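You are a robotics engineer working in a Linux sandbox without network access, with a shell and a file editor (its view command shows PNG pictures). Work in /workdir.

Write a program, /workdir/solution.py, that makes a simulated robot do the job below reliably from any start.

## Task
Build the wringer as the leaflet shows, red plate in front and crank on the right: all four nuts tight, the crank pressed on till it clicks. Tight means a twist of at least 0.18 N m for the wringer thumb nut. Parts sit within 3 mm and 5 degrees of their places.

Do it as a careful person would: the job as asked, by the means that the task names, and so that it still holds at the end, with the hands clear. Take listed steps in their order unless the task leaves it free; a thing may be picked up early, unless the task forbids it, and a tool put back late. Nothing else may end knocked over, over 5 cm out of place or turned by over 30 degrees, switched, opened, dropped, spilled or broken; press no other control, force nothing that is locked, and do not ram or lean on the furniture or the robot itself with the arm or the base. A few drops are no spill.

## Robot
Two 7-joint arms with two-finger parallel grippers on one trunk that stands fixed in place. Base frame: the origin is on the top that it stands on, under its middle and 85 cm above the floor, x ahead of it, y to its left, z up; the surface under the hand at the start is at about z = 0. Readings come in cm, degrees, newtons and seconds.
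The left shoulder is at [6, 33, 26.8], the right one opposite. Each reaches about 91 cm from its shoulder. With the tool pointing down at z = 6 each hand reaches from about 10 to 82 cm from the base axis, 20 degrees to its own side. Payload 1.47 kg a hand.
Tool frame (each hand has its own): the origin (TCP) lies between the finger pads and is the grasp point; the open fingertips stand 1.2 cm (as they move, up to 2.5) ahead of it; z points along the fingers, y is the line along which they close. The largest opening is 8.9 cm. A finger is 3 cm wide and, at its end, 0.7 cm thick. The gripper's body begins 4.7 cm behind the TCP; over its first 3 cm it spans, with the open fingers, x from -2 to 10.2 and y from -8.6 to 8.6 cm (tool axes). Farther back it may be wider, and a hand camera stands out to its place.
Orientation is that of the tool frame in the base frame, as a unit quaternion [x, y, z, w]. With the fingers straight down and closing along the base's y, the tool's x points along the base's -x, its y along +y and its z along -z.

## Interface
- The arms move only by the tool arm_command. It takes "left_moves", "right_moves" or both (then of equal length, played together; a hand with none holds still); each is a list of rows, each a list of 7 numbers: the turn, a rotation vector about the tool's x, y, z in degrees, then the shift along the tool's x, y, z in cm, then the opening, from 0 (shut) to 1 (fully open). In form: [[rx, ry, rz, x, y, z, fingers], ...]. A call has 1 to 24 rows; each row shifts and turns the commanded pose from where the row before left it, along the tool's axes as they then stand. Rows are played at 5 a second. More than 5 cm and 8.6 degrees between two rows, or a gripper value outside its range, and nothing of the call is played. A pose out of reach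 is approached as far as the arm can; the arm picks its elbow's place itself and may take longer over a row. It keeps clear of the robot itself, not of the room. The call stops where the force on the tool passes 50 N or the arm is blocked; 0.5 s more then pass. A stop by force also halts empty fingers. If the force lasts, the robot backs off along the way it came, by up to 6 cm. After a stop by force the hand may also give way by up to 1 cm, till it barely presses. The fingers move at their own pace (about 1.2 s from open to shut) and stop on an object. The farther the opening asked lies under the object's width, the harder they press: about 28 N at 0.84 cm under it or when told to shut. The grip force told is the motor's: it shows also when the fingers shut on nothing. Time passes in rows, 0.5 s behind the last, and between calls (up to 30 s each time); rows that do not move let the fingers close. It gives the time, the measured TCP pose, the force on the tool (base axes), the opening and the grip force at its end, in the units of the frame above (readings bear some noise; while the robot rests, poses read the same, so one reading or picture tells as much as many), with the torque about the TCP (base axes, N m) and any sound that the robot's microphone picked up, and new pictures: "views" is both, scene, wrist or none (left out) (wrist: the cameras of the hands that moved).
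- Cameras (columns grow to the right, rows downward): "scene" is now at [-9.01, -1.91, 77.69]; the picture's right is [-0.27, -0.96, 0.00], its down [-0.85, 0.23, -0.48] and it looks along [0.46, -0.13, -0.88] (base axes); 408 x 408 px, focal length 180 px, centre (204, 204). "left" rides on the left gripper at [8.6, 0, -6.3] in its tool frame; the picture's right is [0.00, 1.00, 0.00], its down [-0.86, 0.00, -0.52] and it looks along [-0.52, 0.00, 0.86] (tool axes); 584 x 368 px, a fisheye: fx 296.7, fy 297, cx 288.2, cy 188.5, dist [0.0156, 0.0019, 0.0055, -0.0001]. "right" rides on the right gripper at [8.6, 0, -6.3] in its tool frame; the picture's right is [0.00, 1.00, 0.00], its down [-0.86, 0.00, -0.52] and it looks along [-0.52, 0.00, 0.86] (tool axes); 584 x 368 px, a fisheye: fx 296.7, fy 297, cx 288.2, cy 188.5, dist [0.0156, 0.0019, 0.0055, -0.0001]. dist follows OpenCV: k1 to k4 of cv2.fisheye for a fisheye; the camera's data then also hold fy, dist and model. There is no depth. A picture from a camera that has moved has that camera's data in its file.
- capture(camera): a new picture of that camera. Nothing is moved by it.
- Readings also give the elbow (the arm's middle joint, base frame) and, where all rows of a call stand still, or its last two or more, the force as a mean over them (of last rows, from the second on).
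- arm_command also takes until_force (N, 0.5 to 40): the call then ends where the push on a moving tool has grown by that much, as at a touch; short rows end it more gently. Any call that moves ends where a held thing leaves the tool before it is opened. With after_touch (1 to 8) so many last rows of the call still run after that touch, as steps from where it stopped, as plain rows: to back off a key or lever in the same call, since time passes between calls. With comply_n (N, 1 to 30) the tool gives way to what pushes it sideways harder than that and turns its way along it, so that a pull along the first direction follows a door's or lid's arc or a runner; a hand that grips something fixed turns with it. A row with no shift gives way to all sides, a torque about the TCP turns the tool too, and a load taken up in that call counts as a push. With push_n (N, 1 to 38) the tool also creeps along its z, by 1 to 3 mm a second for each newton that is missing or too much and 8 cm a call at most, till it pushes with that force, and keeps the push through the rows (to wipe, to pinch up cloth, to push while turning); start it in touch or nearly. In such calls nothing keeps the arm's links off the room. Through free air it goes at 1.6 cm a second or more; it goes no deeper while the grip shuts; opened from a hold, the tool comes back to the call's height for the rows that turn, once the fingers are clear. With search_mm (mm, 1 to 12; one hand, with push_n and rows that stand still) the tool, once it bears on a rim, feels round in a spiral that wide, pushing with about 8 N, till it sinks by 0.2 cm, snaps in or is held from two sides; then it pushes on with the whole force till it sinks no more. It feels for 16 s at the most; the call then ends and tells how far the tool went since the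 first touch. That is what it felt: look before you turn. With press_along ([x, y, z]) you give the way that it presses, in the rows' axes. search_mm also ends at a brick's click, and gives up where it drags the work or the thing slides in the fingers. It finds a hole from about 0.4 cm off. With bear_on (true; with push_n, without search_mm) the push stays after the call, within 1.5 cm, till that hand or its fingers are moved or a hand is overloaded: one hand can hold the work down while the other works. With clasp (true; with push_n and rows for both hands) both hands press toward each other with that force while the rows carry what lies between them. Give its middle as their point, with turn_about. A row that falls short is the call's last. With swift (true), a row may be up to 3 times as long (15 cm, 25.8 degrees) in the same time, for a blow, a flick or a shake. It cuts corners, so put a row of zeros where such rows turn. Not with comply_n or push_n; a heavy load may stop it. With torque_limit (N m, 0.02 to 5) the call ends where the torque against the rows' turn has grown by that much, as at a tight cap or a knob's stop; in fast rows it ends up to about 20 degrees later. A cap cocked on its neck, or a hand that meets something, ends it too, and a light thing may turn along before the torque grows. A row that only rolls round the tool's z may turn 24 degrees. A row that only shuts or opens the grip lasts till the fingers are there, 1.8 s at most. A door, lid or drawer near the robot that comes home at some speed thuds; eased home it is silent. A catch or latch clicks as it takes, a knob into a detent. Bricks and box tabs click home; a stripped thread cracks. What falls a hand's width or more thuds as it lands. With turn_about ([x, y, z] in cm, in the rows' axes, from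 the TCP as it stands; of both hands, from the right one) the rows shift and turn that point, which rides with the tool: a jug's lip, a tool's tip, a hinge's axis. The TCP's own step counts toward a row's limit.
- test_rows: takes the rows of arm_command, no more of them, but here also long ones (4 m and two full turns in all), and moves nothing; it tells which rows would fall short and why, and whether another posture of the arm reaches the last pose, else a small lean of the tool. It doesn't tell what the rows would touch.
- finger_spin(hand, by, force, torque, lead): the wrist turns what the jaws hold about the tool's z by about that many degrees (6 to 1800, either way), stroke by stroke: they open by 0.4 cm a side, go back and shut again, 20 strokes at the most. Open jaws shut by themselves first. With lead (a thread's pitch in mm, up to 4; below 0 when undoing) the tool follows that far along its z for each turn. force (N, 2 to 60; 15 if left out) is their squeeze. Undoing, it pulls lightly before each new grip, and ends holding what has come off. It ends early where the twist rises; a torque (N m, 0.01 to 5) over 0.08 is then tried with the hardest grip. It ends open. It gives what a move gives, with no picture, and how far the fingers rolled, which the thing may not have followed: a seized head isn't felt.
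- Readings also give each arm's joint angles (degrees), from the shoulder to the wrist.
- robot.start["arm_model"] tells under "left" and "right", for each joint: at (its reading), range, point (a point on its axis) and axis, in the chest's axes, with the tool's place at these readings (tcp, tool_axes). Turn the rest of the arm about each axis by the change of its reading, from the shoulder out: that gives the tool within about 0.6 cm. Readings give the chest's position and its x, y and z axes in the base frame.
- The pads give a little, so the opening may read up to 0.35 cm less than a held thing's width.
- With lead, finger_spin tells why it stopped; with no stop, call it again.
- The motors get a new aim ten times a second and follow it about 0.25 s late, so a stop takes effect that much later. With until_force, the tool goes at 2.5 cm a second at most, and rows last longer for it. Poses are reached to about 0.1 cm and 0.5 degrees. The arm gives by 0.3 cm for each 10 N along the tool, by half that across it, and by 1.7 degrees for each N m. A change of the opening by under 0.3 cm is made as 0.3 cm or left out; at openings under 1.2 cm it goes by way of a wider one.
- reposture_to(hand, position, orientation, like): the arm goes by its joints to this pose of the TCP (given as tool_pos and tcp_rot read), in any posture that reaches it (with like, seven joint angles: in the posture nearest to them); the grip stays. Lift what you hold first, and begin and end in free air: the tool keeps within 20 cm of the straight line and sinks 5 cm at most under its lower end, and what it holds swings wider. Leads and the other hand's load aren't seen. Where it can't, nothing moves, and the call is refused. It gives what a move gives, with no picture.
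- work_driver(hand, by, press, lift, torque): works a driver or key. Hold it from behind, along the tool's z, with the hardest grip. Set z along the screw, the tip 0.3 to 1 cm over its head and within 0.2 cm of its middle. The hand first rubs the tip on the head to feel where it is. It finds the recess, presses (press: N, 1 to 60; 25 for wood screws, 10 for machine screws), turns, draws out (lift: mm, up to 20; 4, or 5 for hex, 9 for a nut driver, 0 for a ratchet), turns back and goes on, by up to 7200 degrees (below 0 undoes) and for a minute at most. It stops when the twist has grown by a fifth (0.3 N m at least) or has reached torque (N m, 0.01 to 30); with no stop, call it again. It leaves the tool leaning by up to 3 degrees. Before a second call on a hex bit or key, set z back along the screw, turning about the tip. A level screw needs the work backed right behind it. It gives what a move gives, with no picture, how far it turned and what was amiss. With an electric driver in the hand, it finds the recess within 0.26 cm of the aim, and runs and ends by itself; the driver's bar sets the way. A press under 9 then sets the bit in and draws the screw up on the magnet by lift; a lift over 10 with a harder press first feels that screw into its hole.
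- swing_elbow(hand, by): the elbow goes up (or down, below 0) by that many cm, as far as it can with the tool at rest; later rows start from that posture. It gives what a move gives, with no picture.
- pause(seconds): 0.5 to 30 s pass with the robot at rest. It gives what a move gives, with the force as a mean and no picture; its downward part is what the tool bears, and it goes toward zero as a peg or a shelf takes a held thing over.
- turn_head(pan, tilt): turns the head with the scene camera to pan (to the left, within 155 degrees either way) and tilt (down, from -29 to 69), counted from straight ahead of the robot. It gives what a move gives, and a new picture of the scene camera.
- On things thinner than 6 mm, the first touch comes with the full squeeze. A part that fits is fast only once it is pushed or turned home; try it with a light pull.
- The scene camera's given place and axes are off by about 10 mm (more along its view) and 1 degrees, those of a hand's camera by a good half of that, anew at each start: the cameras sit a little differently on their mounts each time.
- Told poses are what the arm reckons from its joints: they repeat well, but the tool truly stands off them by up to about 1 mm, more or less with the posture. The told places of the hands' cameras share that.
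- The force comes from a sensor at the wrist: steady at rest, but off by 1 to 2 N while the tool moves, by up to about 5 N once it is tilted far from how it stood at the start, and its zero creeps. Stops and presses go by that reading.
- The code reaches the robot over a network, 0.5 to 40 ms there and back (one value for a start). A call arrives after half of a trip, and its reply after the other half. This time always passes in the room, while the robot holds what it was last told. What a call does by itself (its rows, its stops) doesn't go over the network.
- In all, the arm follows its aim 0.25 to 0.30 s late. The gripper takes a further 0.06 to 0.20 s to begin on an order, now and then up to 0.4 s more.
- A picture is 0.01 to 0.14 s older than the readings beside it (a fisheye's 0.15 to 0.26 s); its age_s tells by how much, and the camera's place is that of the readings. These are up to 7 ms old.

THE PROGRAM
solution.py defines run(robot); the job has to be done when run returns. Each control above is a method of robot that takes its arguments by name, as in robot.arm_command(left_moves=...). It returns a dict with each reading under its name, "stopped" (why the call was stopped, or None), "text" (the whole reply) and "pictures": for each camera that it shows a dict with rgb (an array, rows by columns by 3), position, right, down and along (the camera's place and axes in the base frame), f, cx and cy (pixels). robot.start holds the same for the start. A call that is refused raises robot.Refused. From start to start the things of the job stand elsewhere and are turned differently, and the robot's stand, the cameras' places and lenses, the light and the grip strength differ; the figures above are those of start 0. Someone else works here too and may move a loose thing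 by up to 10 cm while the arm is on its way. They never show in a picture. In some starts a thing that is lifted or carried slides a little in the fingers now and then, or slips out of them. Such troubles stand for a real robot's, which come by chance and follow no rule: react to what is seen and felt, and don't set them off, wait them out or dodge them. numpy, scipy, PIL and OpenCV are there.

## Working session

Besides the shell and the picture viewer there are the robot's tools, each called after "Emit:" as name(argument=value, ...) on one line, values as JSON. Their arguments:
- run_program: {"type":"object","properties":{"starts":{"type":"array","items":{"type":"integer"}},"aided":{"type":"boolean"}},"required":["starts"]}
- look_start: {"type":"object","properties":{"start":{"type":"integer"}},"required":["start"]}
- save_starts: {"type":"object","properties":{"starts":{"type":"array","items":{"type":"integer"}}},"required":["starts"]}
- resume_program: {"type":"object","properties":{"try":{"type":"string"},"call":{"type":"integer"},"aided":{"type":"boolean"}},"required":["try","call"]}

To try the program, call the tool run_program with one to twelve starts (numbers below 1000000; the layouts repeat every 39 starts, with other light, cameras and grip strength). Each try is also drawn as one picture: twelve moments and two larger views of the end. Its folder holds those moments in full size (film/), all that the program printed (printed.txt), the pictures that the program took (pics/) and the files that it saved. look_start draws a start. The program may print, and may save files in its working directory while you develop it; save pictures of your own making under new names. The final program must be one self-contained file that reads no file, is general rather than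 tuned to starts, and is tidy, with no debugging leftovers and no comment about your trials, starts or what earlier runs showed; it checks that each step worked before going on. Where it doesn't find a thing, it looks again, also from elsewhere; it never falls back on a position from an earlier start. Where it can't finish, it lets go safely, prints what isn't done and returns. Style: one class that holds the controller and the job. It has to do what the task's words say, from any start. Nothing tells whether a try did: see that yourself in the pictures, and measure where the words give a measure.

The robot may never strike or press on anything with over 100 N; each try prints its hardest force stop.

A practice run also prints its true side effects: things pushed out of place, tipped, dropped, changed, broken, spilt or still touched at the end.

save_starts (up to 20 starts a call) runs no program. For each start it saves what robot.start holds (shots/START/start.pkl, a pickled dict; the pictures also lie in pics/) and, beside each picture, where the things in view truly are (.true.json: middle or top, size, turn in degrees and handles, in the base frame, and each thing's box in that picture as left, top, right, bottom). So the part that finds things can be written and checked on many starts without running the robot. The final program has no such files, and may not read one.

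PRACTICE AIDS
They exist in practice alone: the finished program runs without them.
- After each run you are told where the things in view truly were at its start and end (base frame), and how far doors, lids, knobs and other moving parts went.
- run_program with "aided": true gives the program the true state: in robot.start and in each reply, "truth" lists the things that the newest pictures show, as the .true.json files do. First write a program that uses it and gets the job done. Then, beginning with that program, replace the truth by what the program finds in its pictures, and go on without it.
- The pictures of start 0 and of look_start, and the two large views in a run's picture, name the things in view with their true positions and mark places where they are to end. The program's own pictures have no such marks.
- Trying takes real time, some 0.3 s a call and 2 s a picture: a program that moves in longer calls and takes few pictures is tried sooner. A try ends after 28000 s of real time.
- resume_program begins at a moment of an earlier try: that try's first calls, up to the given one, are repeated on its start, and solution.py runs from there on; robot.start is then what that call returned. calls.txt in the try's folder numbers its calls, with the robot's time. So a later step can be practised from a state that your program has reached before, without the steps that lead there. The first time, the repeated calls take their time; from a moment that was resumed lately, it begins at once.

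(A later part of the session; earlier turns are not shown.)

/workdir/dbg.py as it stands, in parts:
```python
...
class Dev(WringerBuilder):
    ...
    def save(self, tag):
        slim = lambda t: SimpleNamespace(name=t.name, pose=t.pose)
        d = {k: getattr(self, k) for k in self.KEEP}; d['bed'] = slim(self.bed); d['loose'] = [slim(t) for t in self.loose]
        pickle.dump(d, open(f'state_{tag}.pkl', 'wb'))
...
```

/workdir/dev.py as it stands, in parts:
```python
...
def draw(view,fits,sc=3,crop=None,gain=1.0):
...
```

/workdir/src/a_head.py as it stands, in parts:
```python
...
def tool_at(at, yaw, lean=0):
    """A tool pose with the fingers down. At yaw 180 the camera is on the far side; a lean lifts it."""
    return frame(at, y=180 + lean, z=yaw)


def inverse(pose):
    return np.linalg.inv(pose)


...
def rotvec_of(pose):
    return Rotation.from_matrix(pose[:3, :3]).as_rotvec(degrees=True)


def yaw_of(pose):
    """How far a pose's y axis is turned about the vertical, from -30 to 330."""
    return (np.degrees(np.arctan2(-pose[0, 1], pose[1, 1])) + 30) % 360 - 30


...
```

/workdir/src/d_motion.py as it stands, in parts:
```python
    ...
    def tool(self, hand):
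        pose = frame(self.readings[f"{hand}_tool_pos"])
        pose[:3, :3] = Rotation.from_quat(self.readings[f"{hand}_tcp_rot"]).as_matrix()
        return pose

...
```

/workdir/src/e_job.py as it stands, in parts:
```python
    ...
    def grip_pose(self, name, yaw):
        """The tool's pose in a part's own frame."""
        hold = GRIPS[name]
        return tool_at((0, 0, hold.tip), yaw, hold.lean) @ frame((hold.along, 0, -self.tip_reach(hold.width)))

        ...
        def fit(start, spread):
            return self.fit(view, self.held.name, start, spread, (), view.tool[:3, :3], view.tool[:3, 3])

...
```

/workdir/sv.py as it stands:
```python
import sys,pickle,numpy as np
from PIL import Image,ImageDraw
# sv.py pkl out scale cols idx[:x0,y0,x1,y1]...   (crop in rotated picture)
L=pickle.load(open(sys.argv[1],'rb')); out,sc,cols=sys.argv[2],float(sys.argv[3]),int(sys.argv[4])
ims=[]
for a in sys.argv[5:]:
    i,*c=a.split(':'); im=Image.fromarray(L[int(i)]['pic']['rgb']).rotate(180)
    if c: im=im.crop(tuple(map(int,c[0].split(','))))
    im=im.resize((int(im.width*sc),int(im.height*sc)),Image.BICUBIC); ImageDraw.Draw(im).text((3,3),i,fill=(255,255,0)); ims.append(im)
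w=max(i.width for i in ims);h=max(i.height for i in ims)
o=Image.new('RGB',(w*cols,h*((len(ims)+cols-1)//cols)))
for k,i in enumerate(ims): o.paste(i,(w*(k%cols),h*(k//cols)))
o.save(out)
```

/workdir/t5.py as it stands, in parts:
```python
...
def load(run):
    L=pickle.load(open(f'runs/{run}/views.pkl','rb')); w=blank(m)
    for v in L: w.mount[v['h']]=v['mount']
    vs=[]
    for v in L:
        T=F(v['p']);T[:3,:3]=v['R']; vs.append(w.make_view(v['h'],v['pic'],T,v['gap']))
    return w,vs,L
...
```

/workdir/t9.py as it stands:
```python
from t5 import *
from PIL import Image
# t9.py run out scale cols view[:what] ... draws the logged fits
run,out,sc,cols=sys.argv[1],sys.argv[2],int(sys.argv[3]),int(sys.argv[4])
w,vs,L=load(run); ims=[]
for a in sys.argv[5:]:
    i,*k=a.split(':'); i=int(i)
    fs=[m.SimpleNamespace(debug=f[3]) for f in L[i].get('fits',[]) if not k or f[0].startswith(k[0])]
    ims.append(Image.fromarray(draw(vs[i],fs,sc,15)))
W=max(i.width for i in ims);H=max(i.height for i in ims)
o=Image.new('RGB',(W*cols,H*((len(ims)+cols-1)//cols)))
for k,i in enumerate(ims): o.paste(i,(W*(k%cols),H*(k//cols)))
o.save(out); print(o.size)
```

```bash
cd /workdir && grep -B7 -A60 "nut slipped" runs/018_start45/log.txt | cut -c1-170; grep -B22 -A12 "did not go down" runs/018_start42/log.txt | cut -c1-150
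```

```text
 [611|v93] placed [-0.01  0.07  0.06 -1.62 -0.94  0.  ] e0.62 h0.33 t0.99 s0.93
== 17 nut (2.6, -11.5, 13.88) call 611 t 1618.3 real 2471
 [617|v94] found [-0. -0. -0. -0. -0.  0.] e0.94 h1.00 t0.99 s1.00 [-0.09 -0.02 -0.  ]
 [625|v94] gripped  right 2.68 [-0.11 -0.01 -0.03]
 [627|v95] in hand [ 0.02  0.01 -0.01  0.02  0.02  0.  ] e0.77 h0.71 t0.98 s0.72 0.78 [ 0.07  0.01 -0.05] [ 0.32 -0.2  -0.  ]
   [stop] 628 stopped in row 14 (right hand): the held thing left the tool
   [text] 628 heard: thud
Trying again: the nut slipped out of the fingers.
    left [37.02 45.99 32.03] 4.05
    right [ 29.58 -37.63  24.09] 0.0
 [633|v97] hunt  nut [ 29.68 -37.58   1.  ] 1
 [637|v98] found [-0.  0.  0. -0.  0. -0.] e0.58 h1.00 t0.91 s1.00 [-0.08 -0.06  0.  ]
 [642|v98] gripped  right 2.64 [ 0.02 -0.01  0.01]
 [644|v99] in hand [ 0.    0.01 -0.05 -0.   -0.29 -0.  ] e0.47 h0.76 t0.86 s0.71 0.51 [ 0.74  0.01 -0.67] [-0.45  0.47 -0.  ]
 [647|v100] in hand [ 0.   -0.01 -0.05  0.02 -0.18 -0.  ] e0.50 h0.82 t0.85 s0.71 0.54 [ 0.58  0.01 -0.55] [-1.16  1.16 -0.01]
 [647|v100] bed [-0.15 -0.02 -0.    0.01  0.01  0.7 ] e0.83 h0.00 t0.90 s0.25
 [651|v100] enter  -0.62 [-0.5 -0.2  0.3]
 [652|v100] thread  -0.42 [-0.4  0.1  0.1]
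 [653|v100] spun  950.0 6 [ 32.52 -24.36  16.95] -2.98 None
 [654|v100] spun  900.0 6 [ 32.54 -24.35  16.87] -4.25 None
 [655|v100] spun  900.0 6 [ 32.49 -24.28  16.94] -5.04 None
 [656|v100] spun  890.0 6 [ 32.52 -24.34  16.91] 4.01 None
 [657|v100] spun  900.0 6 [ 32.46 -24.31  17.02] 2.87 None
Trying again: a nut did not get tight.
    left [37.01 46.   32.02] 4.05
    right [ 32.46 -24.31  17.02] 3.8
 [663|v102] hunt  nut [ 32.51 -24.38   1.  ] 0
 [666|v103] hunt  nut [ 32.51 -24.38   1.  ] 0
 [669|v104] hunt  nut [ 32.51 -24.38   1.  ] 1
Trying again: the right hand met something on its way.
    left [37.01 46.   32.02] 4.05
    right [ 29.4  -30.1   12.22] 3.8
Trying again: the right hand met something on its way.
    left [37.01 46.   32.02] 4.05
    right [ 29.42 -30.09  12.21] 3.8
unfinished the nut could not be put in place
 [149|v30] slide  True [ 0.3 -0.1  0. ] [0. 0. 0.] 0.01 [ 0.4 -0.1  0.4]
 [153|v31] bed [-0.02 -0.   -0.01  0.02 -0.01  0.07] e0.90 h0.00 t0.28 s0.74
 [153|v31] placed [-0.   -0.05 -0.01  0.29 -0.55  0.17] e0.98 h1.00 t0.96 s0.89
== 3 black roller (0, 0, 5.45) call 153 t 342.6 real 476
 [158|v32] found [-0.    0.   -0.    0.   -0.01 -0.  ] e0.75 h0.00 t0.30 s0.93 [ 0.05 -0.01 -0.  ]
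 [163|v32] gripped  left 3.74 [0.02 0.03 0.03]
 [165|v33] in hand [-0.03  0.   -0.04 -0.    0.01  0.01] e0.68 h0.00 t0.31 s0.59 0.67 [-0.03  0.   -0.05] [-0.01 -0.   -0.01]
 [168|v34] in hand [-0.01  0.01 -0.02 -0.01 -0.01 -0.01] e0.67 h0.00 t0.26 s0.58 0.67 [-0.01  0.01 -0.02] [-0.02 -0.02  0.02]
 [168|v34] bed [-0.07  0.03 -0.01 -0.02  0.02 -0.31] e0.88 h0.00 t0.26 s0.55
 [173|v34] laid  [-0.02  0.02  1.21] [ 0.9  0.2 -3.7]
 [176|v35] in hand [ 0.03 -0.06  0.1   0.05  0.29  0.58] e0.39 h0.00 t0.25 s0.60 0.66 [-0.02  0.01  0.51] [ 4.   -0.02  0.27]
 [176|v35] bed [ 0.02 -0.02 -0.   -0.02  0.01  0.16] e0.90 h0.00 t0.05 s0.55
 [183|v35] laid  [-0.02  0.03  1.07] [ 0.2  0.2 -3.2]
 [186|v36] in hand [-0.01  0.    0.    0.    0.05  0.03] e0.64 h0.00 t0.22 s0.66 0.64 [-0.01  0.    0.  ] [ 0.05 -0.01 -0.03]
 [186|v36] bed [-0.02 -0.04 -0.01 -0.03  0.01 -0.02] e0.89 h0.00 t0.33 s0.55
 [194|v36] laid  [ 0.07 -0.06  0.99] [-0.2 -1.  -2.6]
 [197|v37] in hand [-0.01  0.   -0.    0.01 -0.06  0.09] e0.64 h0.00 t0.23 s0.66 0.64 [-0.01 -0.   -0.  ] [-0.06 -0.   -0.1 ]
 [197|v37] bed [-0.02  0.01  0.   -0.03  0.02  0.03] e0.82 h0.00 t0.33 s0.55
 [204|v37] laid  [ 0.02 -0.02  1.14] [ 0.  -0.1 -4.2]
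 [207|v38] in hand [-0.17  0.    0.11  0.02  2.7   0.21] e0.67 h0.00 t0.20 s0.71 0.67 [-0.09 -0.01  0.19] [ 2.8 -0.  -0.2]
 [207|v38] bed [ 0.05 -0.02 -0.   -0.03  0.01  0.18] e0.85 h0.00 t0.35 s0.55
 [215|v38] laid  [ 0.04 -0.05  0.95] [ 0.  -0.2 -3.4]
Trying again: the black roller did not go down into its place.
    left [ 33.02 -12.11   8.03] 3.74
    right [ 37.01 -46.    31.99] 8.57
 [226|v40] hunt  black roller [36.59  7.43  1.  ] 1
 [229|v41] found [-0.   -0.   -0.   -0.   -0.01  0.  ] e0.79 h0.00 t0.31 s0.94 [ 0.01 -0.01 -0.  ]
 [237|v41] gripped  left 3.74 [-0.04  0.01 -0.01]
 [239|v42] in hand [-0.01  0.01 -0.06 -0.01 -0.06 -0.01] e0.69 h0.00 t0.32 s0.57 0.69 [-0.01  0.01 -0.07] [-0.08 -0.02  0.01]
 [242|v43] in hand [ 0.    0.02 -0.04 -0.01 -0.02  0.  ] e0.70 h0.00 t0.25 s0.58 0.7 [ 0.    0.02 -0.04] [-0.03 -0.03  0.  ]
 [242|v43] bed [-0.05  0.02  0.01  0.01  0.   -0.17] e0.85 h0.00 t0.02 s0.55
 [250|v43] laid  [0.04 0.14 0.03] [ 0.2 -0.7 -2.6]
 [256|v44] bed [ 0.11 -0.02  0.03  0.03 -0.01  0.21] e0.83 h0.00 t0.32 s0.80
 [256|v44] placed [-0.03  0.03  0.07 -0.23  0.01 -0.23] e0.78 h0.00 t0.75 s0.90
== 4 block (0, 11.5, 5.98) call 256 t 539.1 real 708
```

```bash
cd /workdir && python t9.py 018_start42 v/a.png 1 3 32 34 35 36 38 43 >/dev/null; python sv.py runs/018_start42/views.pkl v/a.png 1 2 34 35 39 43; python sv.py runs/018_start46/views.pkl v/b.png 0.7 3 0 4 8 9 13 17
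```

```text
(no output)
```

View /workdir/v/a.png

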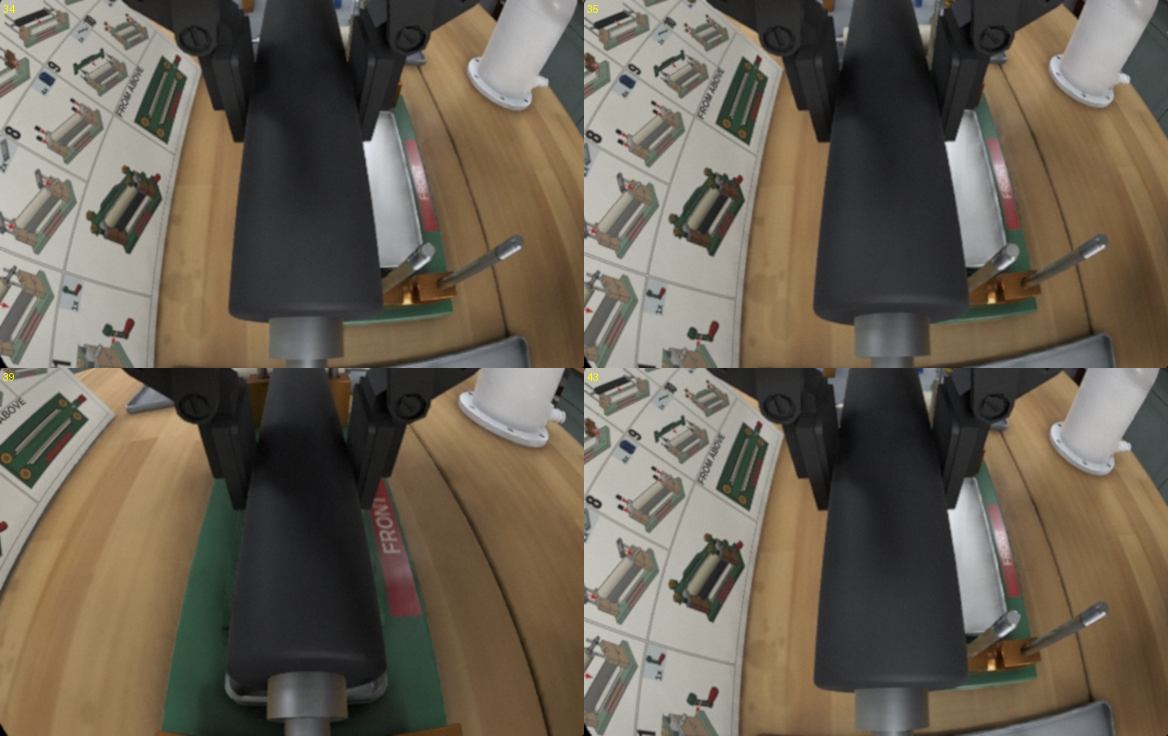

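View /workdir/v/b.png

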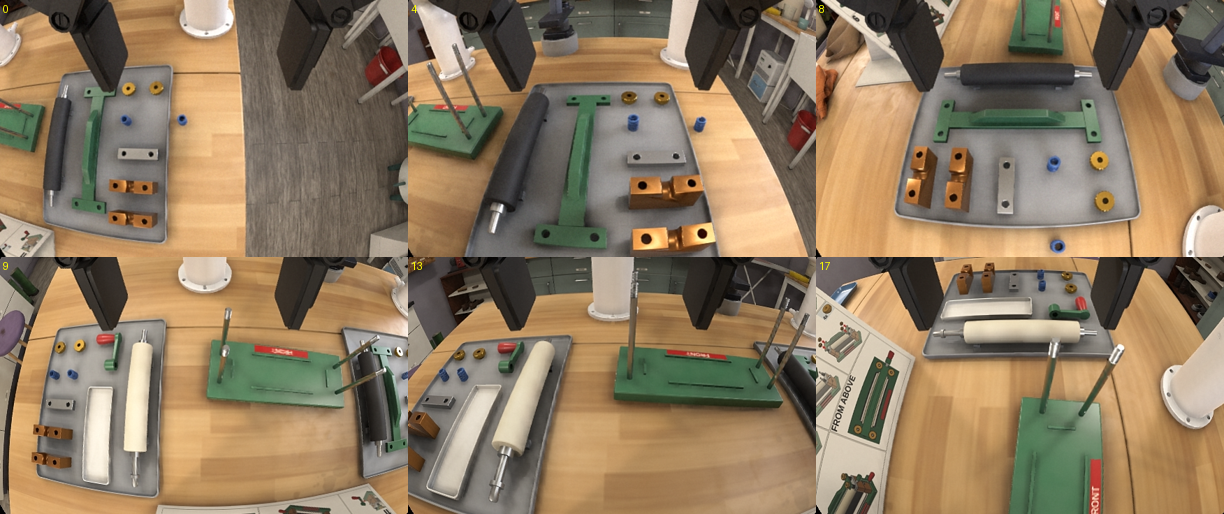

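```bash
cd /workdir && cat > st.py <<'E'
import re,glob,sys,numpy as np,collections
np.set_printoptions(precision=2,suppress=True,linewidth=200)
S=collections.defaultdict(list)
for f in sorted(glob.glob(f'runs/{sys.argv[1]}_*/log.txt')):
    part=None
    for l in open(f):
        if l.startswith('=='): part=re.match(r'== \d+ ([a-z ]+) \(',l)[1]
        m=re.match(r' \[\d+\|v(\d+)\] ([a-z ]+?) \[([^\]]*)\] e([\d.]+) h([\d.]+) t([\d.]+) s([\d.]+)',l)
        if m: S[m[2],part].append((f[5:-8]+':'+m[1],np.array(m[3].split(),float),*map(float,m.groups()[3:])))
for (what,part),v in sorted(S.items()):
    if what not in sys.argv[2:]: continue
    C=np.array([x[1] for x in v]); E=np.array([x[2:] for x in v]); k=np.argsort(E[:,0])[:2]
    print(what,part,len(v),'mean',C.mean(0),'sd',C.std(0),'e',np.percentile(E[:,0],[0,10,50]),'h',np.percentile(E[:,1],[0,10]),'t',np.percentile(E[:,2],[0,10]),[v[i][0][4:] for i in k])
E
python st.py 018 found "in hand" placed stub; grep -h -A5 "missed" runs/018_*/log.txt | grep -v "left \[\|right \[" | cut -c1-120; python sv.py runs/018_start45/views.pkl v/a.png 2.4 3 98:200,60,400,260 99:200,30,400,230 94:200,60,400,260 25:190,60,420,280 26:170,20,440,240 49:190,60,420,280
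```

```text
found black roller 10 mean [ 0.    0.    0.    0.   -0.02  0.  ] sd [0.   0.   0.   0.   0.01 0.  ] e [0.71 0.75 0.81] h [0. 0.] t [0.3  0.31] ['start48:32', 'start42:32']
found block 41 mean [-0.02 -0.02 -0.   -0.    0.04 -0.03] sd [0.1  0.16 0.   0.01 0.02 0.25] e [0.21 0.94 0.97] h [0. 1.] t [0.   0.87] ['start45:31', 'start47:38']
found bridge 9 mean [0.   0.   0.   0.   0.03 0.  ] sd [0.   0.   0.   0.01 0.05 0.  ] e [0.9  0.9  0.93] h [0.94 0.97] t [0.94 0.94] ['start44:72', 'start49:73']
found crank 8 mean [ 0.    0.    0.    0.   -0.01 -0.01] sd [0.   0.   0.   0.   0.   0.01] e [0.76 0.77 0.79] h [0. 0.] t [0.82 0.82] ['start44:96', 'start43:103']
found cream roller 9 mean [ 0.    0.    0.    0.   -0.02  0.  ] sd [0.   0.   0.   0.   0.01 0.  ] e [0.64 0.74 0.82] h [0. 0.] t [0.96 0.98] ['start47:47', 'start49:45']
found nut 37 mean [-0. -0.  0.  0.  0.  0.] sd [0. 0. 0. 0. 0. 0.] e [0.58 0.81 0.92] h [0.75 0.98] t [0.45 0.93] ['start45:98', 'start45:90']
found pan 9 mean [ 0.    0.   -0.    0.   -0.01  0.  ] sd [0.   0.   0.   0.   0.02 0.  ] e [0.87 0.89 0.93] h [0. 0.] t [1. 1.] ['start50:20', 'start48:20']
found plate 21 mean [ 0.  0.  0. -0.  0.  0.] sd [0.   0.   0.   0.   0.01 0.  ] e [0.   0.79 0.91] h [0. 1.] t [1. 1.] ['start43:54', 'start48:48']
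found spring 38 mean [-0.  0.  0. -0.  0.  0.] sd [0.01 0.   0.   0.   0.   0.  ] e [0.01 0.83 0.89] h [0.   0.62] t [0. 1.] ['start42:79', 'start44:56']
in hand black roller 25 mean [-0.02  0.01 -0.02 -0.    0.1   0.01] sd [0.05 0.02 0.06 0.01 0.56 0.14] e [0.39 0.62 0.67] h [0. 0.] t [0.18 0.22] ['start42:35', 'start48:34']
in hand block 72 mean [ 0.01  0.01  0.01 -0.02 -0.83  0.01] sd [0.04 0.02 0.11 0.07 0.24 0.08] e [0.74 0.79 0.86] h [0.79 0.87] t [0.85 0.93] ['start40:42', 'start44:42']
in hand bridge 18 mean [-0.01  0.01 -0.09 -0.04  0.46  0.14] sd [0.03 0.02 0.04 0.28 0.18 0.16] e [0.71 0.72 0.78] h [0.39 0.42] t [0.87 0.88] ['start45:80', 'start45:79']
in hand crank 24 mean [-0.01 -0.01 -0.05  0.07  0.16 -0.04] sd [0.04 0.01 0.03 0.05 0.22 0.08] e [0.57 0.58 0.63] h [0. 0.] t [0.53 0.57] ['start44:98', 'start40:101']
in hand cream roller 18 mean [-0.03  0.   -0.03 -0.    0.03 -0.04] sd [0.03 0.01 0.04 0.01 0.38 0.1 ] e [0.51 0.57 0.6 ] h [0. 0.] t [0.15 0.21] ['start48:46', 'start43:49']
in hand nut 73 mean [ 0.02  0.   -0.03 -0.01 -0.03  0.  ] sd [0.03 0.02 0.03 0.03 0.17 0.  ] e [0.47 0.73 0.91] h [0.44 0.56] t [0.42 0.81] ['start45:99', 'start45:100']
in hand pan 19 mean [ 0.   -0.01  0.03  0.02  0.01 -0.01] sd [0.03 0.02 0.07 0.04 0.14 0.16] e [0.72 0.77 0.84] h [0. 0.] t [0.33 0.38] ['start45:21', 'start44:21']
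in hand plate 36 mean [-0.06  0.01  0.05 -0.01 -0.58 -0.02] sd [0.08 0.02 0.08 0.07 0.34 0.07] e [0.74 0.77 0.85] h [0.61 0.73] t [0.98 0.99] ['start43:61', 'start40:57']
in hand spring 72 mean [ 0.   -0.01 -0.   -0.02 -0.19  0.  ] sd [0.04 0.03 0.06 0.03 0.27 0.  ] e [0.44 0.55 0.67] h [0.24 0.39] t [0.78 0.89] ['start47:68', 'start42:82']
placed black roller 9 mean [ 0.04  0.01 -0.14  0.33  0.01 -0.07] sd [0.03 0.04 0.1  0.26 0.01 0.16] e [0.69 0.71 0.78] h [0. 0.] t [0.64 0.67] ['start48:35', 'start40:35']
placed block 36 mean [ 0.    0.01  0.02 -0.3  -0.05 -0.05] sd [0.04 0.05 0.07 0.83 0.33 0.26] e [0.8  0.89 0.95] h [0.62 0.9 ] t [0.78 0.85] ['start47:27', 'start42:27']
placed bridge 9 mean [-0.03 -0.07  0.02 -0.03  0.27 -0.  ] sd [0.06 0.06 0.03 0.12 0.56 0.24] e [0.73 0.76 0.85] h [0.35 0.41] t [0.95 0.97] ['start42:88', 'start44:75']
placed crank 8 mean [-0.01 -0.04  0.04 -0.04 -0.22 -0.24] sd [0.04 0.04 0.02 0.15 1.39 0.48] e [0.56 0.59 0.69] h [0. 0.] t [0.7  0.71] ['start50:102', 'start44:100']
placed cream roller 9 mean [ 0.06 -0.01 -0.06 -0.18  0.    0.11] sd [0.04 0.04 0.06 0.32 0.01 0.18] e [0.68 0.71 0.75] h [0. 0.] t [1. 1.] ['start50:47', 'start48:47']
placed nut 40 mean [ 0.    0.02  0.02 -0.45 -0.08  0.  ] sd [0.02 0.04 0.04 0.57 0.49 0.  ] e [0.55 0.63 0.78] h [0.  0.1] t [0.1  0.33] ['start48:84', 'start47:90']
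placed pan 9 mean [-0.   -0.02  0.    0.19 -0.06  0.02] sd [0.03 0.05 0.07 0.47 0.19 0.15] e [0.69 0.73 0.81] h [0. 0.] t [1. 1.] ['start50:23', 'start49:23']
placed plate 18 mean [ 0.03  0.03  0.04 -0.79  0.1   0.01] sd [0.05 0.06 0.07 1.01 0.39 0.46] e [0.89 0.93 0.96] h [0.86 0.86] t [0.96 0.99] ['start49:52', 'start45:57']
placed spring 36 mean [ 0.01  0.01 -0.09  0.12  0.05  0.  ] sd [0.03 0.03 0.09 1.22 0.56 0.  ] e [0.58 0.68 0.78] h [0.45 0.45] t [0.94 0.99] ['start48:63', 'start45:77']
stub crank 8 mean [ 0.1  -0.07  0.    0.    0.    0.  ] sd [0.04 0.05 0.   0.   0.   0.  ] e [0.73 0.76 0.8 ] h [0. 0.] t [0. 0.] ['start49:99', 'start47:101']
Trying again: the fingers missed the spring.
 [446|v71] found [ 0. -0.  0.  0.  0. -0.] e0.94 h0.88 t1.00 s1.00 [ 0.03 -0.02  0.  ]
 [454|v71] gripped  left 1.66 [ 0.03 -0.07  0.01]
 [456|v72] in hand [-0.04  0.    0.07 -0.01 -0.52 -0.  ] e0.69 h0.81 t0.98 s0.60 0.82 [ 0.02  0.   -0.14] [-3.42  0.19 -
--
Trying again: the fingers missed the plate.
 [285|v54] found [ 0. -0. -0. -0.  0. -0.] e0.00 h0.00 t1.00 s1.00 [ 0. -0. -0.]
 [289|v55] found [-0.    0.    0.   -0.    0.01  0.  ] e0.94 h1.00 t1.00 s1.00 [-0.01  0.01  0.  ]
 [297|v55] gripped  left 7.6 [ 0.03 -0.01 -0.05]
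--
Trying again: the fingers missed the block.
 [149|v31] found [-0.63 -0.52  0.    0.   -0.   -0.04] e0.21 h0.00 t0.00 s1.00 [-0.63 -0.52  0.01]
 [153|v32] found [-0.   -0.   -0.   -0.    0.04  0.  ] e0.98 h1.00 t0.99 s1.00 [ 0.03 -0.03 -0.  ]
 [162|v32] gripped  right 7.6 [-0.01  0.04  0.03]
--
Trying again: the fingers missed the block.
 [198|v38] found [-0.14  0.52 -0.   -0.01 -0.   -1.63] e0.22 h0.09 t0.21 s1.00 [-0.14  0.52  0.01]
 [202|v39] found [-0.    0.   -0.01  0.01  0.05 -0.01] e0.98 h1.00 t0.94 s1.00 [-0.04  0.01 -0.  ]
 [207|v39] gripped  left 7.62 [0.01 0.02 0.01]
```

View /workdir/v/a.png

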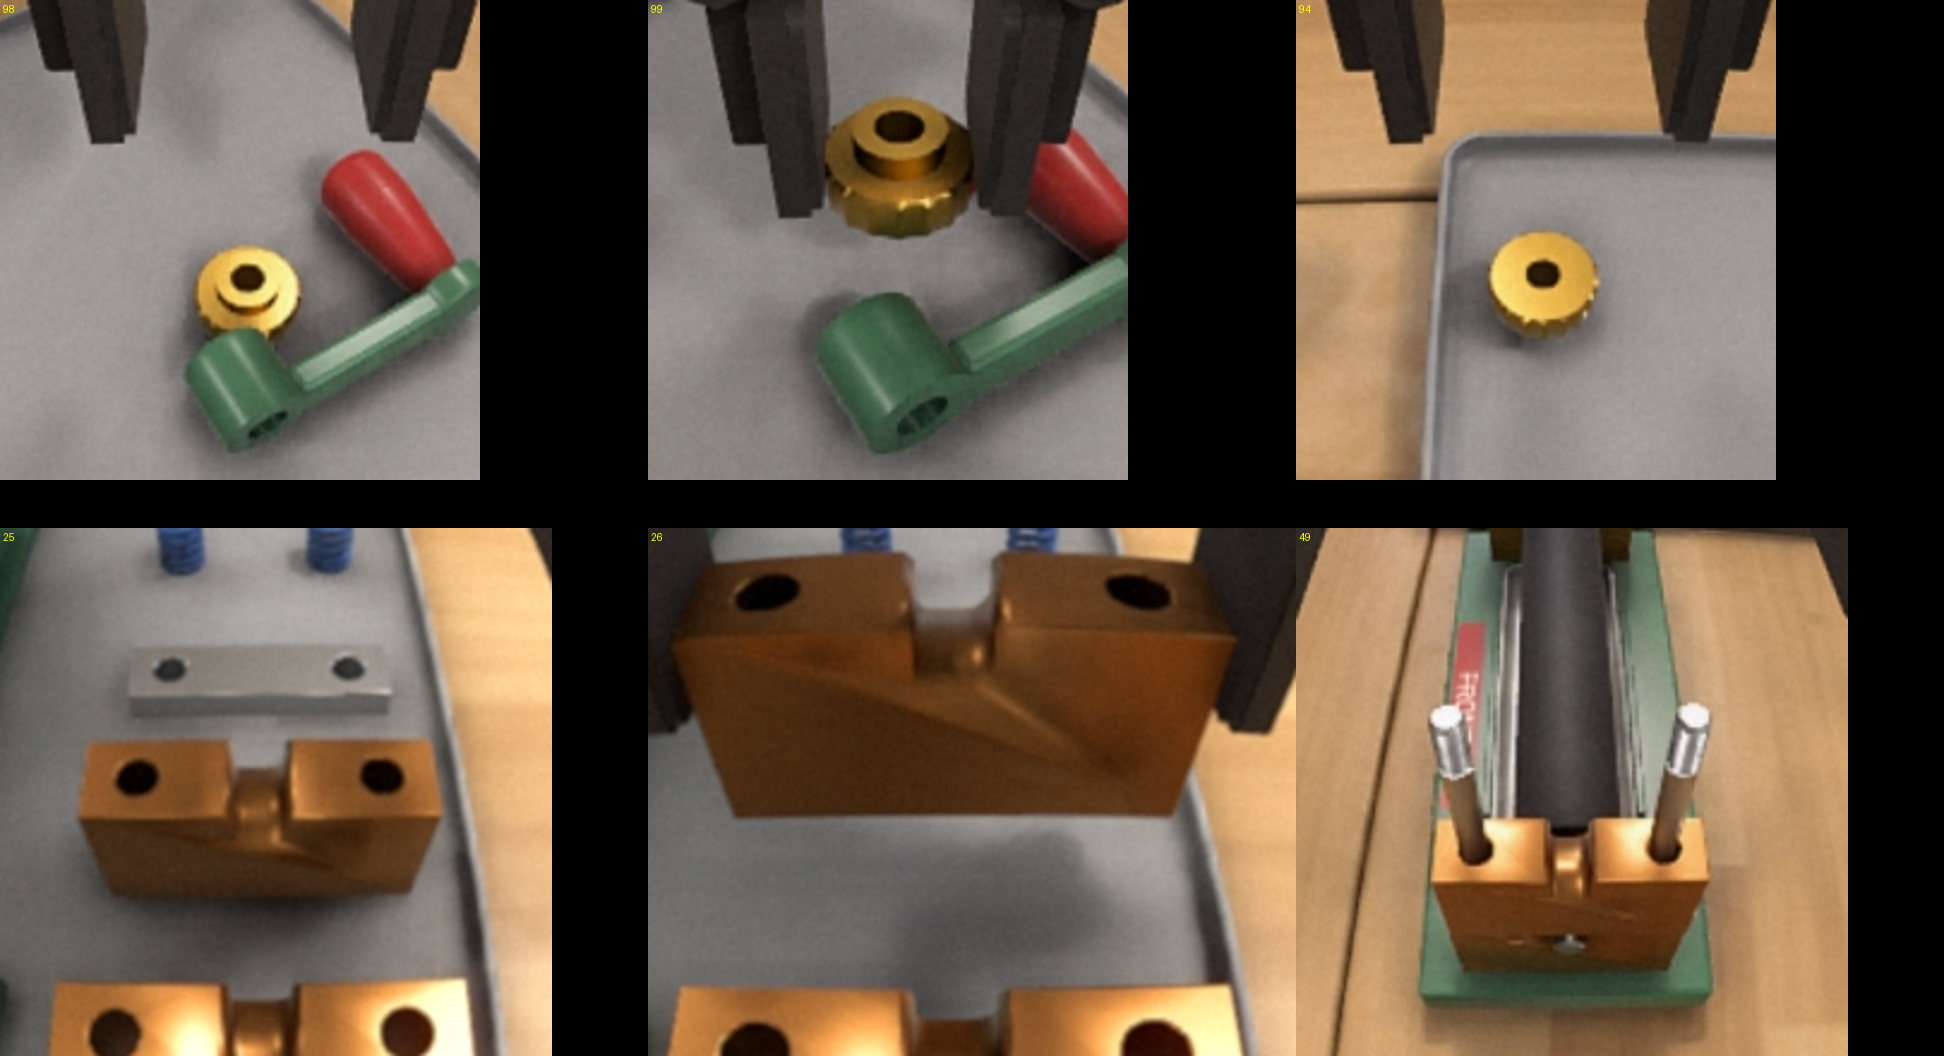

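```bash
cd /workdir && cat > t8.py <<'E'
from t5 import *
from PIL import Image
w,vs,L=load('018_start42'); ims=[]
last=None
for i in (34,35,36,37,38,39):
    v=vs[i]; fs=[f for f in L[i].get('fits',[]) if f[0]=='in hand']
    if last is None: last=m.inverse(v.tool)@fs[0][2]
    p=v.tool@last
    for sp in ([0.5,0.05,0.5,0.5,6,0.5],[.2,.05,.2,.3,2,.3],[.1,.05,.1,.3,1,.3]):
        f=w.fit(v,'black roller',p,sp,(),v.tool[:3,:3],v.tool[:3,3]); p=f.pose
    last=m.inverse(v.tool)@p; b=m.inverse(L[i]['bed'])@p
    print(i,'hand',last[:3,3],m.rotvec_of(last@w.grip_pose('black roller',270)),round(f.edges,2),'bed',b[:3,3],m.rotvec_of(b), 'tool lean',m.rotvec_of(m.inverse(m.tool_at((0,0,0),m.yaw_of(v.tool)))@v.tool))
    if i in (34,35,39): ims.append(Image.fromarray(draw(v,[f],2,25)))
o=Image.new('RGB',(sum(i.width for i in ims),max(i.height for i in ims)));x=0
for i in ims:o.paste(i,(x,0));x+=i.width
o.save('v/a.png')
E
python t8.py
```

```text
34 hand [-1.523  0.01   1.149] [0.222 0.455 0.081] 0.67 bed [ 7.955  5.063 19.603] [ 0.012 -0.029  0.084] tool lean [-0.25  -0.401  0.001]
35 hand [-1.532  0.015  1.687] [ 0.219  4.472 -0.17 ] 0.66 bed [ 7.948  4.952 19.071] [ 4.299 -0.132  0.014] tool lean [-0.328 -0.154  0.   ]
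36 hand [-1.538  0.016  1.689] [ 0.214  4.522 -0.135] 0.64 bed [ 7.995  5.008 19.544] [0.064 0.18  0.041] tool lean [-0.017 -4.458  0.001]
37 hand [-1.543  0.014  1.683] [ 0.218  4.407 -0.074] 0.64 bed [ 7.973  5.01  19.619] [0.067 0.096 0.169] tool lean [-0.09  -4.375  0.003]
38 hand [-1.627  0.008  1.872] [0.228 7.273 0.036] 0.67 bed [ 8.026  4.922 19.466] [ 2.729 -0.323  0.057] tool lean [-0.499 -4.61   0.02 ]
39 hand [-1.643  0.024  1.803] [0.186 6.829 0.032] 0.68 bed [ 0.065 -0.329  6.523] [-0.778 -0.12  -0.141] tool lean [-0.238 -7.699  0.016]
```

View /workdir/v/a.png

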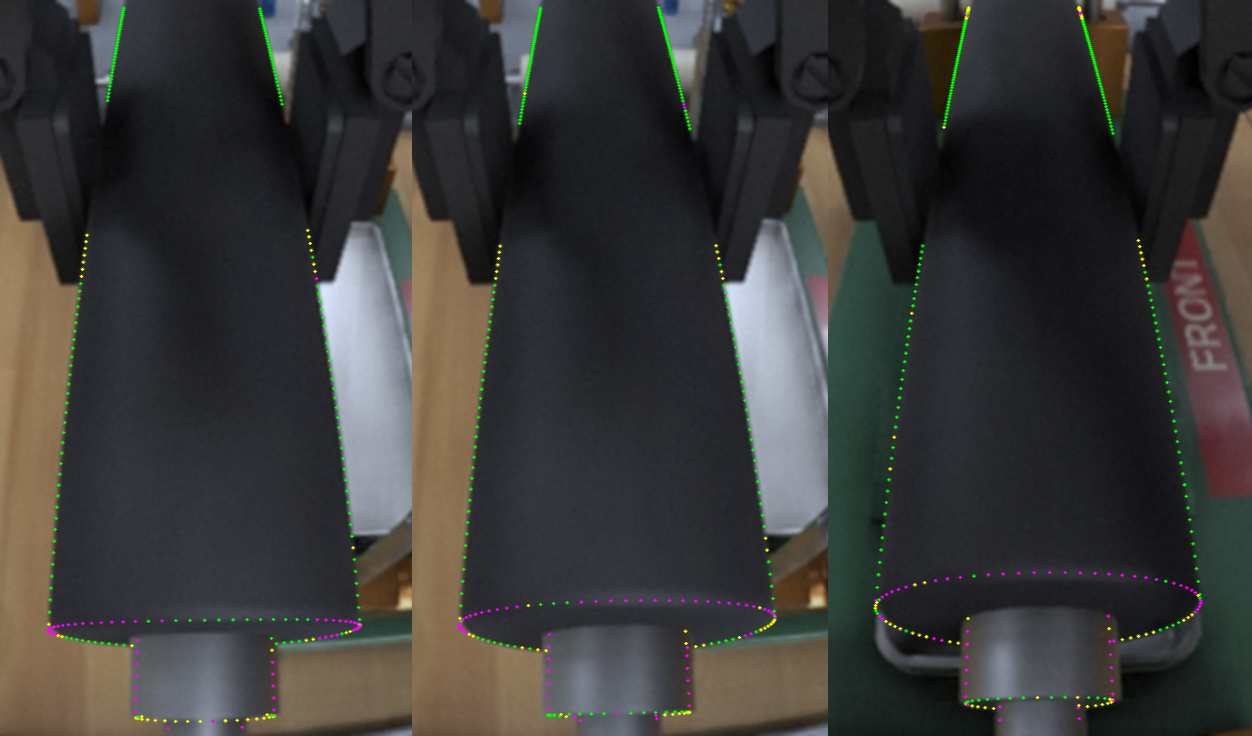

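```bash
cd /workdir && python - <<'E'
import pickle,numpy as np
np.set_printoptions(precision=1,suppress=True,linewidth=200)
s=pickle.load(open('shots/0/start.pkl','rb'))
for h in ('left','right'):
    a=s['arm_model'][h]; print(h,[k for k in a]); 
    J=a['joints'] if 'joints' in a else a
    for j in J: print('  ',j)
from t5 import *
w,vs,L=load('018_start44')
for i in list(range(0,20,2))+list(range(76,101,2)):
    print(i,L[i]['h'],L[i]['p'].round(0),round(m.yaw_of(vs[i].tool)),np.round(L[i]['j']))
E
grep -n "finger_spin" -A0 runs/018_start44/calls.txt | head -3; ls runs/018_start44/pics | head -3
```

```text
left ['at', 'range', 'point', 'axis', 'slides', 'tcp', 'tool_axes']
   at
   range
   point
   axis
   slides
   tcp
   tool_axes
right ['at', 'range', 'point', 'axis', 'slides', 'tcp', 'tool_axes']
   at
   range
   point
   axis
   slides
   tcp
   tool_axes
0 left [36. 33. 28.] 180 [ -1. -49.   0. 152.   1.  62.  -1.]
2 left [39. 19. 20.] 90 [ 24. -20.  -1. 142.  -0.  58. -67.]
4 left [47. 23. 18.] 180 [  8.   5.   5. 116.   3.  73.  12.]
6 left [41. 25. 18.] 225 [ -3. -20.  16. 144.   6.  55.  53.]
8 left [39. 27. 21.] 270 [-12. -27.  20. 145.  10.  62.  92.]
10 right [ 25. -55.  20.] 135 [-28. -37. -19. 153. -13.  63.   7.]
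12 right [ 36. -51.  15.] 90 [-40. -23.  19. 156. -21.  40.  84.]
14 right [ 36. -55.  15.] 180 [-22. -21. -17. 155.   5.  34. -43.]
16 right [ 39. -57.  16.] 270 [ -10.   -1.  -32.  128.   12.   64. -138.]
18 right [ 34. -10.  26.] 180 [-11. -48.  45. 143.  28.  63.  17.]
76 right [ 25. -55.  10.] 180 [-16. -29. -36. 162. -24.  45. -30.]
78 right [ 30. -25.  22.] 227 [ 15. -46.   3. 156.   2.  70. -30.]
80 left [25. 23. 11.] 180 [ 11. -48.  22. 175.  21.  53.  14.]
82 left [34. -2. 22.] 228 [-20. -12.  68. 123.  12.  62.  89.]
84 left [25. 28. 11.] 180 [ 22. -55. -12. 179. -12.  57.  22.]
86 left [29. -2. 22.] 227 [ 54. -10.   3. 129.   0.  61. 104.]
88 right [ 25. -60.  10.] 180 [-14. -19. -43. 154. -20.  42. -40.]
90 right [ 35. -25.  22.] 227 [ 15. -34.   1. 149.   1.  65. -32.]
92 right [ 30. -25.  22.] 227 [ 26. -46.  -6. 156.  -4.  70. -24.]
94 left [29. -2. 22.] 227 [  5. -15.  48. 128.  12.  62.  94.]
96 right [ 30. -48.  10.] 91 [-33. -26.   1. 165.   1.  41.  57.]
98 right [ 33. -32.  19.] 92 [-21. -43.  20. 157.  16.  65.  75.]
100 right [ 33. -30.  21.] 92 [-18. -44.  21. 154.  15.  69.  80.]
498:498 1045.2 s finger_spin
499:499 1106.6 s finger_spin
500:500 1132.3 s finger_spin
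000_left.json
000_left.png
000_right.json
```

```bash
cd /workdir && python - <<'E'
import pickle,numpy as np
np.set_printoptions(precision=2,suppress=True,linewidth=200)
s=pickle.load(open('shots/0/start.pkl','rb'))
for h in ('left','right'):
    a=s['arm_model'][h]
    for k in a: print(h,k,np.array(a[k]).tolist() if k!='axis' and k!='point' else np.round(a[k],2).tolist())
from t5 import *
for run in ('018_start44','018_start45'):
  w,vs,L=load(run)
  for i in range(77,len(L)):
    if L[i]['p'][2]>20.5 and L[i]['p'][2]<21.5: print(i,L[i]['h'],L[i]['p'].round(0),round(m.yaw_of(vs[i].tool)),np.round(L[i]['j']))
print(vs[101].hand,m.yaw_of(vs[101].tool),L[101]['j'])
E
```

```text
left at [40.41, -8.49, 0.52, 113.27, 0.12, 75.09, -139.26]
left range [[-175.0, 175.0], [-116.0, 118.0], [-175.0, 175.0], [-3.0, 181.0], [-175.0, 175.0], [-95.0, 178.0], [-175.0, 175.0]]
left point [[6.0, 33.0, 0.0], [6.0, 33.0, 0.0], [2.71, 35.8, 28.98], [6.63, 32.4, 29.76], [33.14, 9.41, 28.51], [33.14, 9.41, 28.51], [38.9, 4.42, 18.83]]
left axis [[0.0, 0.0, -1.0], [0.65, 0.76, 0.0], [0.11, -0.1, -0.99], [0.66, 0.76, 0.0], [-0.73, 0.63, 0.26], [0.65, 0.76, -0.0], [-0.0, 0.0, 1.0]]
left slides [False, False, False, False, False, False, False]
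left tcp [38.92, 4.39, 3.85]
left tool_axes [[-1.0, 0.0029, -0.0013], [0.0029, 1.0, -0.0019], [0.0013, -0.0019, -1.0]]
right at [-76.64, -15.19, -2.14, 119.21, -0.54, 76.19, 101.37]
right range [[-175.0, 175.0], [-116.0, 118.0], [-175.0, 175.0], [-3.0, 181.0], [-175.0, 175.0], [-95.0, 178.0], [-175.0, 175.0]]
right point [[6.0, -33.0, 0.0], [6.0, -33.0, 0.0], [4.23, -25.53, 28.28], [5.2, -30.5, 29.65], [12.09, -64.93, 28.87], [12.09, -64.93, 28.87], [13.59, -72.34, 19.14]]
right axis [[0.0, 0.0, 1.0], [0.97, 0.23, 0.0], [-0.06, 0.26, 0.96], [0.98, 0.2, 0.01], [0.19, -0.95, -0.24], [0.98, 0.2, 0.0], [-0.0, 0.0, -1.0]]
right slides [False, False, False, False, False, False, False]
right tcp [13.59, -72.28, 4.16]
right tool_axes [[-1.0, -0.0009, 0.0002], [-0.0009, 1.0, 0.0038], [-0.0002, 0.0038, -1.0]]
79 right [ 30. -25.  21.] 92 [ -6. -49.  21. 156.  16.  71.  91.]
83 left [34. -2. 21.] 272 [ 13.  -4.  37. 124.   3.  60. 141.]
87 left [29. -2. 21.] 272 [  9. -13.  45. 129.  10.  60. 140.]
91 right [ 35. -25.  21.] 92 [ -8. -36.  21. 150.  14.  65.  92.]
100 right [ 33. -30.  21.] 92 [-18. -44.  21. 154.  15.  69.  80.]
77 left [32. -1. 21.] 272 [-20. -19.  67. 127.  20.  62. 129.]
81 left [ 30. -20.  21.] 92 [ 14.  48.  77.  88. -47.  82.   6.]
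85 right [ 27. -25.  21.] 92 [ -4. -55.  21. 159.  18.  75.  92.]
89 left [32. -1. 21.] 272 [ 14.  -8.  38. 127.   6.  60. 141.]
93 left [27. -2. 21.] 272 [  5. -18.  50. 132.  16.  61. 138.]
right 2.865584927950728 [-25.9, -46.3, 41.4, 156.2, 31.1, 65.7, 168.5]
```

```bash
cd /workdir && grep -h " spun " runs/018_*/log.txt | awk '{print $3}' | sort -n | uniq -c | awk '{printf "%s:%s ",$2,$1}'; echo; grep -h "placed" runs/018_start4[78]/log.txt | grep "t0.[0-3]" | cut -c1-90; grep -h -B1 " searched" runs/018_*/log.txt | grep searched | cut -c1-80; python sv.py runs/018_start48/views.pkl v/a.png 2 3 84:170,120,420,330 85:170,120,420,330 103:170,100,420,360
```

```text
0.0:2 1.0:16 2.0:1 10.0:2 17.0:1 20.0:1 21.0:2 22.0:1 47.0:1 48.0:1 53.0:1 85.0:2 100.0:1 121.0:3 122.0:3 123.0:1 132.0:1 134.0:1 140.0:1 142.0:1 144.0:1 145.0:6 146.0:6 147.0:5 148.0:1 152.0:1 182.0:1 222.0:1 223.0:2 880.0:2 890.0:9 900.0:24 910.0:3 930.0:1 950.0:1 1100.0:1 1120.0:5 1130.0:11 1140.0:2 1150.0:4 1160.0:7 1190.0:2 1200.0:3 
 [481|v79] placed [-0.03 -0.03  0.02 -0.15  0.08  0.  ] e0.89 h0.71 t0.11 s0.91
 [571|v93] placed [-0.02 -0.   -0.02 -0.29 -0.27 -0.  ] e0.94 h1.00 t0.10 s0.88
 [593|v91] searched  [-0.01 -0.04  0.68] -1.04
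 [692|v103] searched  [-0.02 -0.05  0.71] -1.01
 [519|v85] searched  [0.01 0.   0.66] -1.06
 [610|v97] searched  [ 0.05 -0.06  0.71] -1.01
 [348|v58] searched  [-0.02 -0.   -0.01] -4.71
 [538|v84] searched  [-0.05 -0.06  0.72] -1.0
 [512|v81] searched  [-0.06 -0.1   0.73] -0.99
 [298|v54] searched  [0.01 0.11 3.87] -1.83
 [552|v87] searched  [-0.03  0.05  0.58] -1.14
 [306|v54] searched  [-0.06  0.14 -0.14] -5.84
 [362|v62] searched  [-0.1   0.05  3.02] -1.68
 [484|v78] searched  [-0.04 -0.05  0.65] -1.07
```

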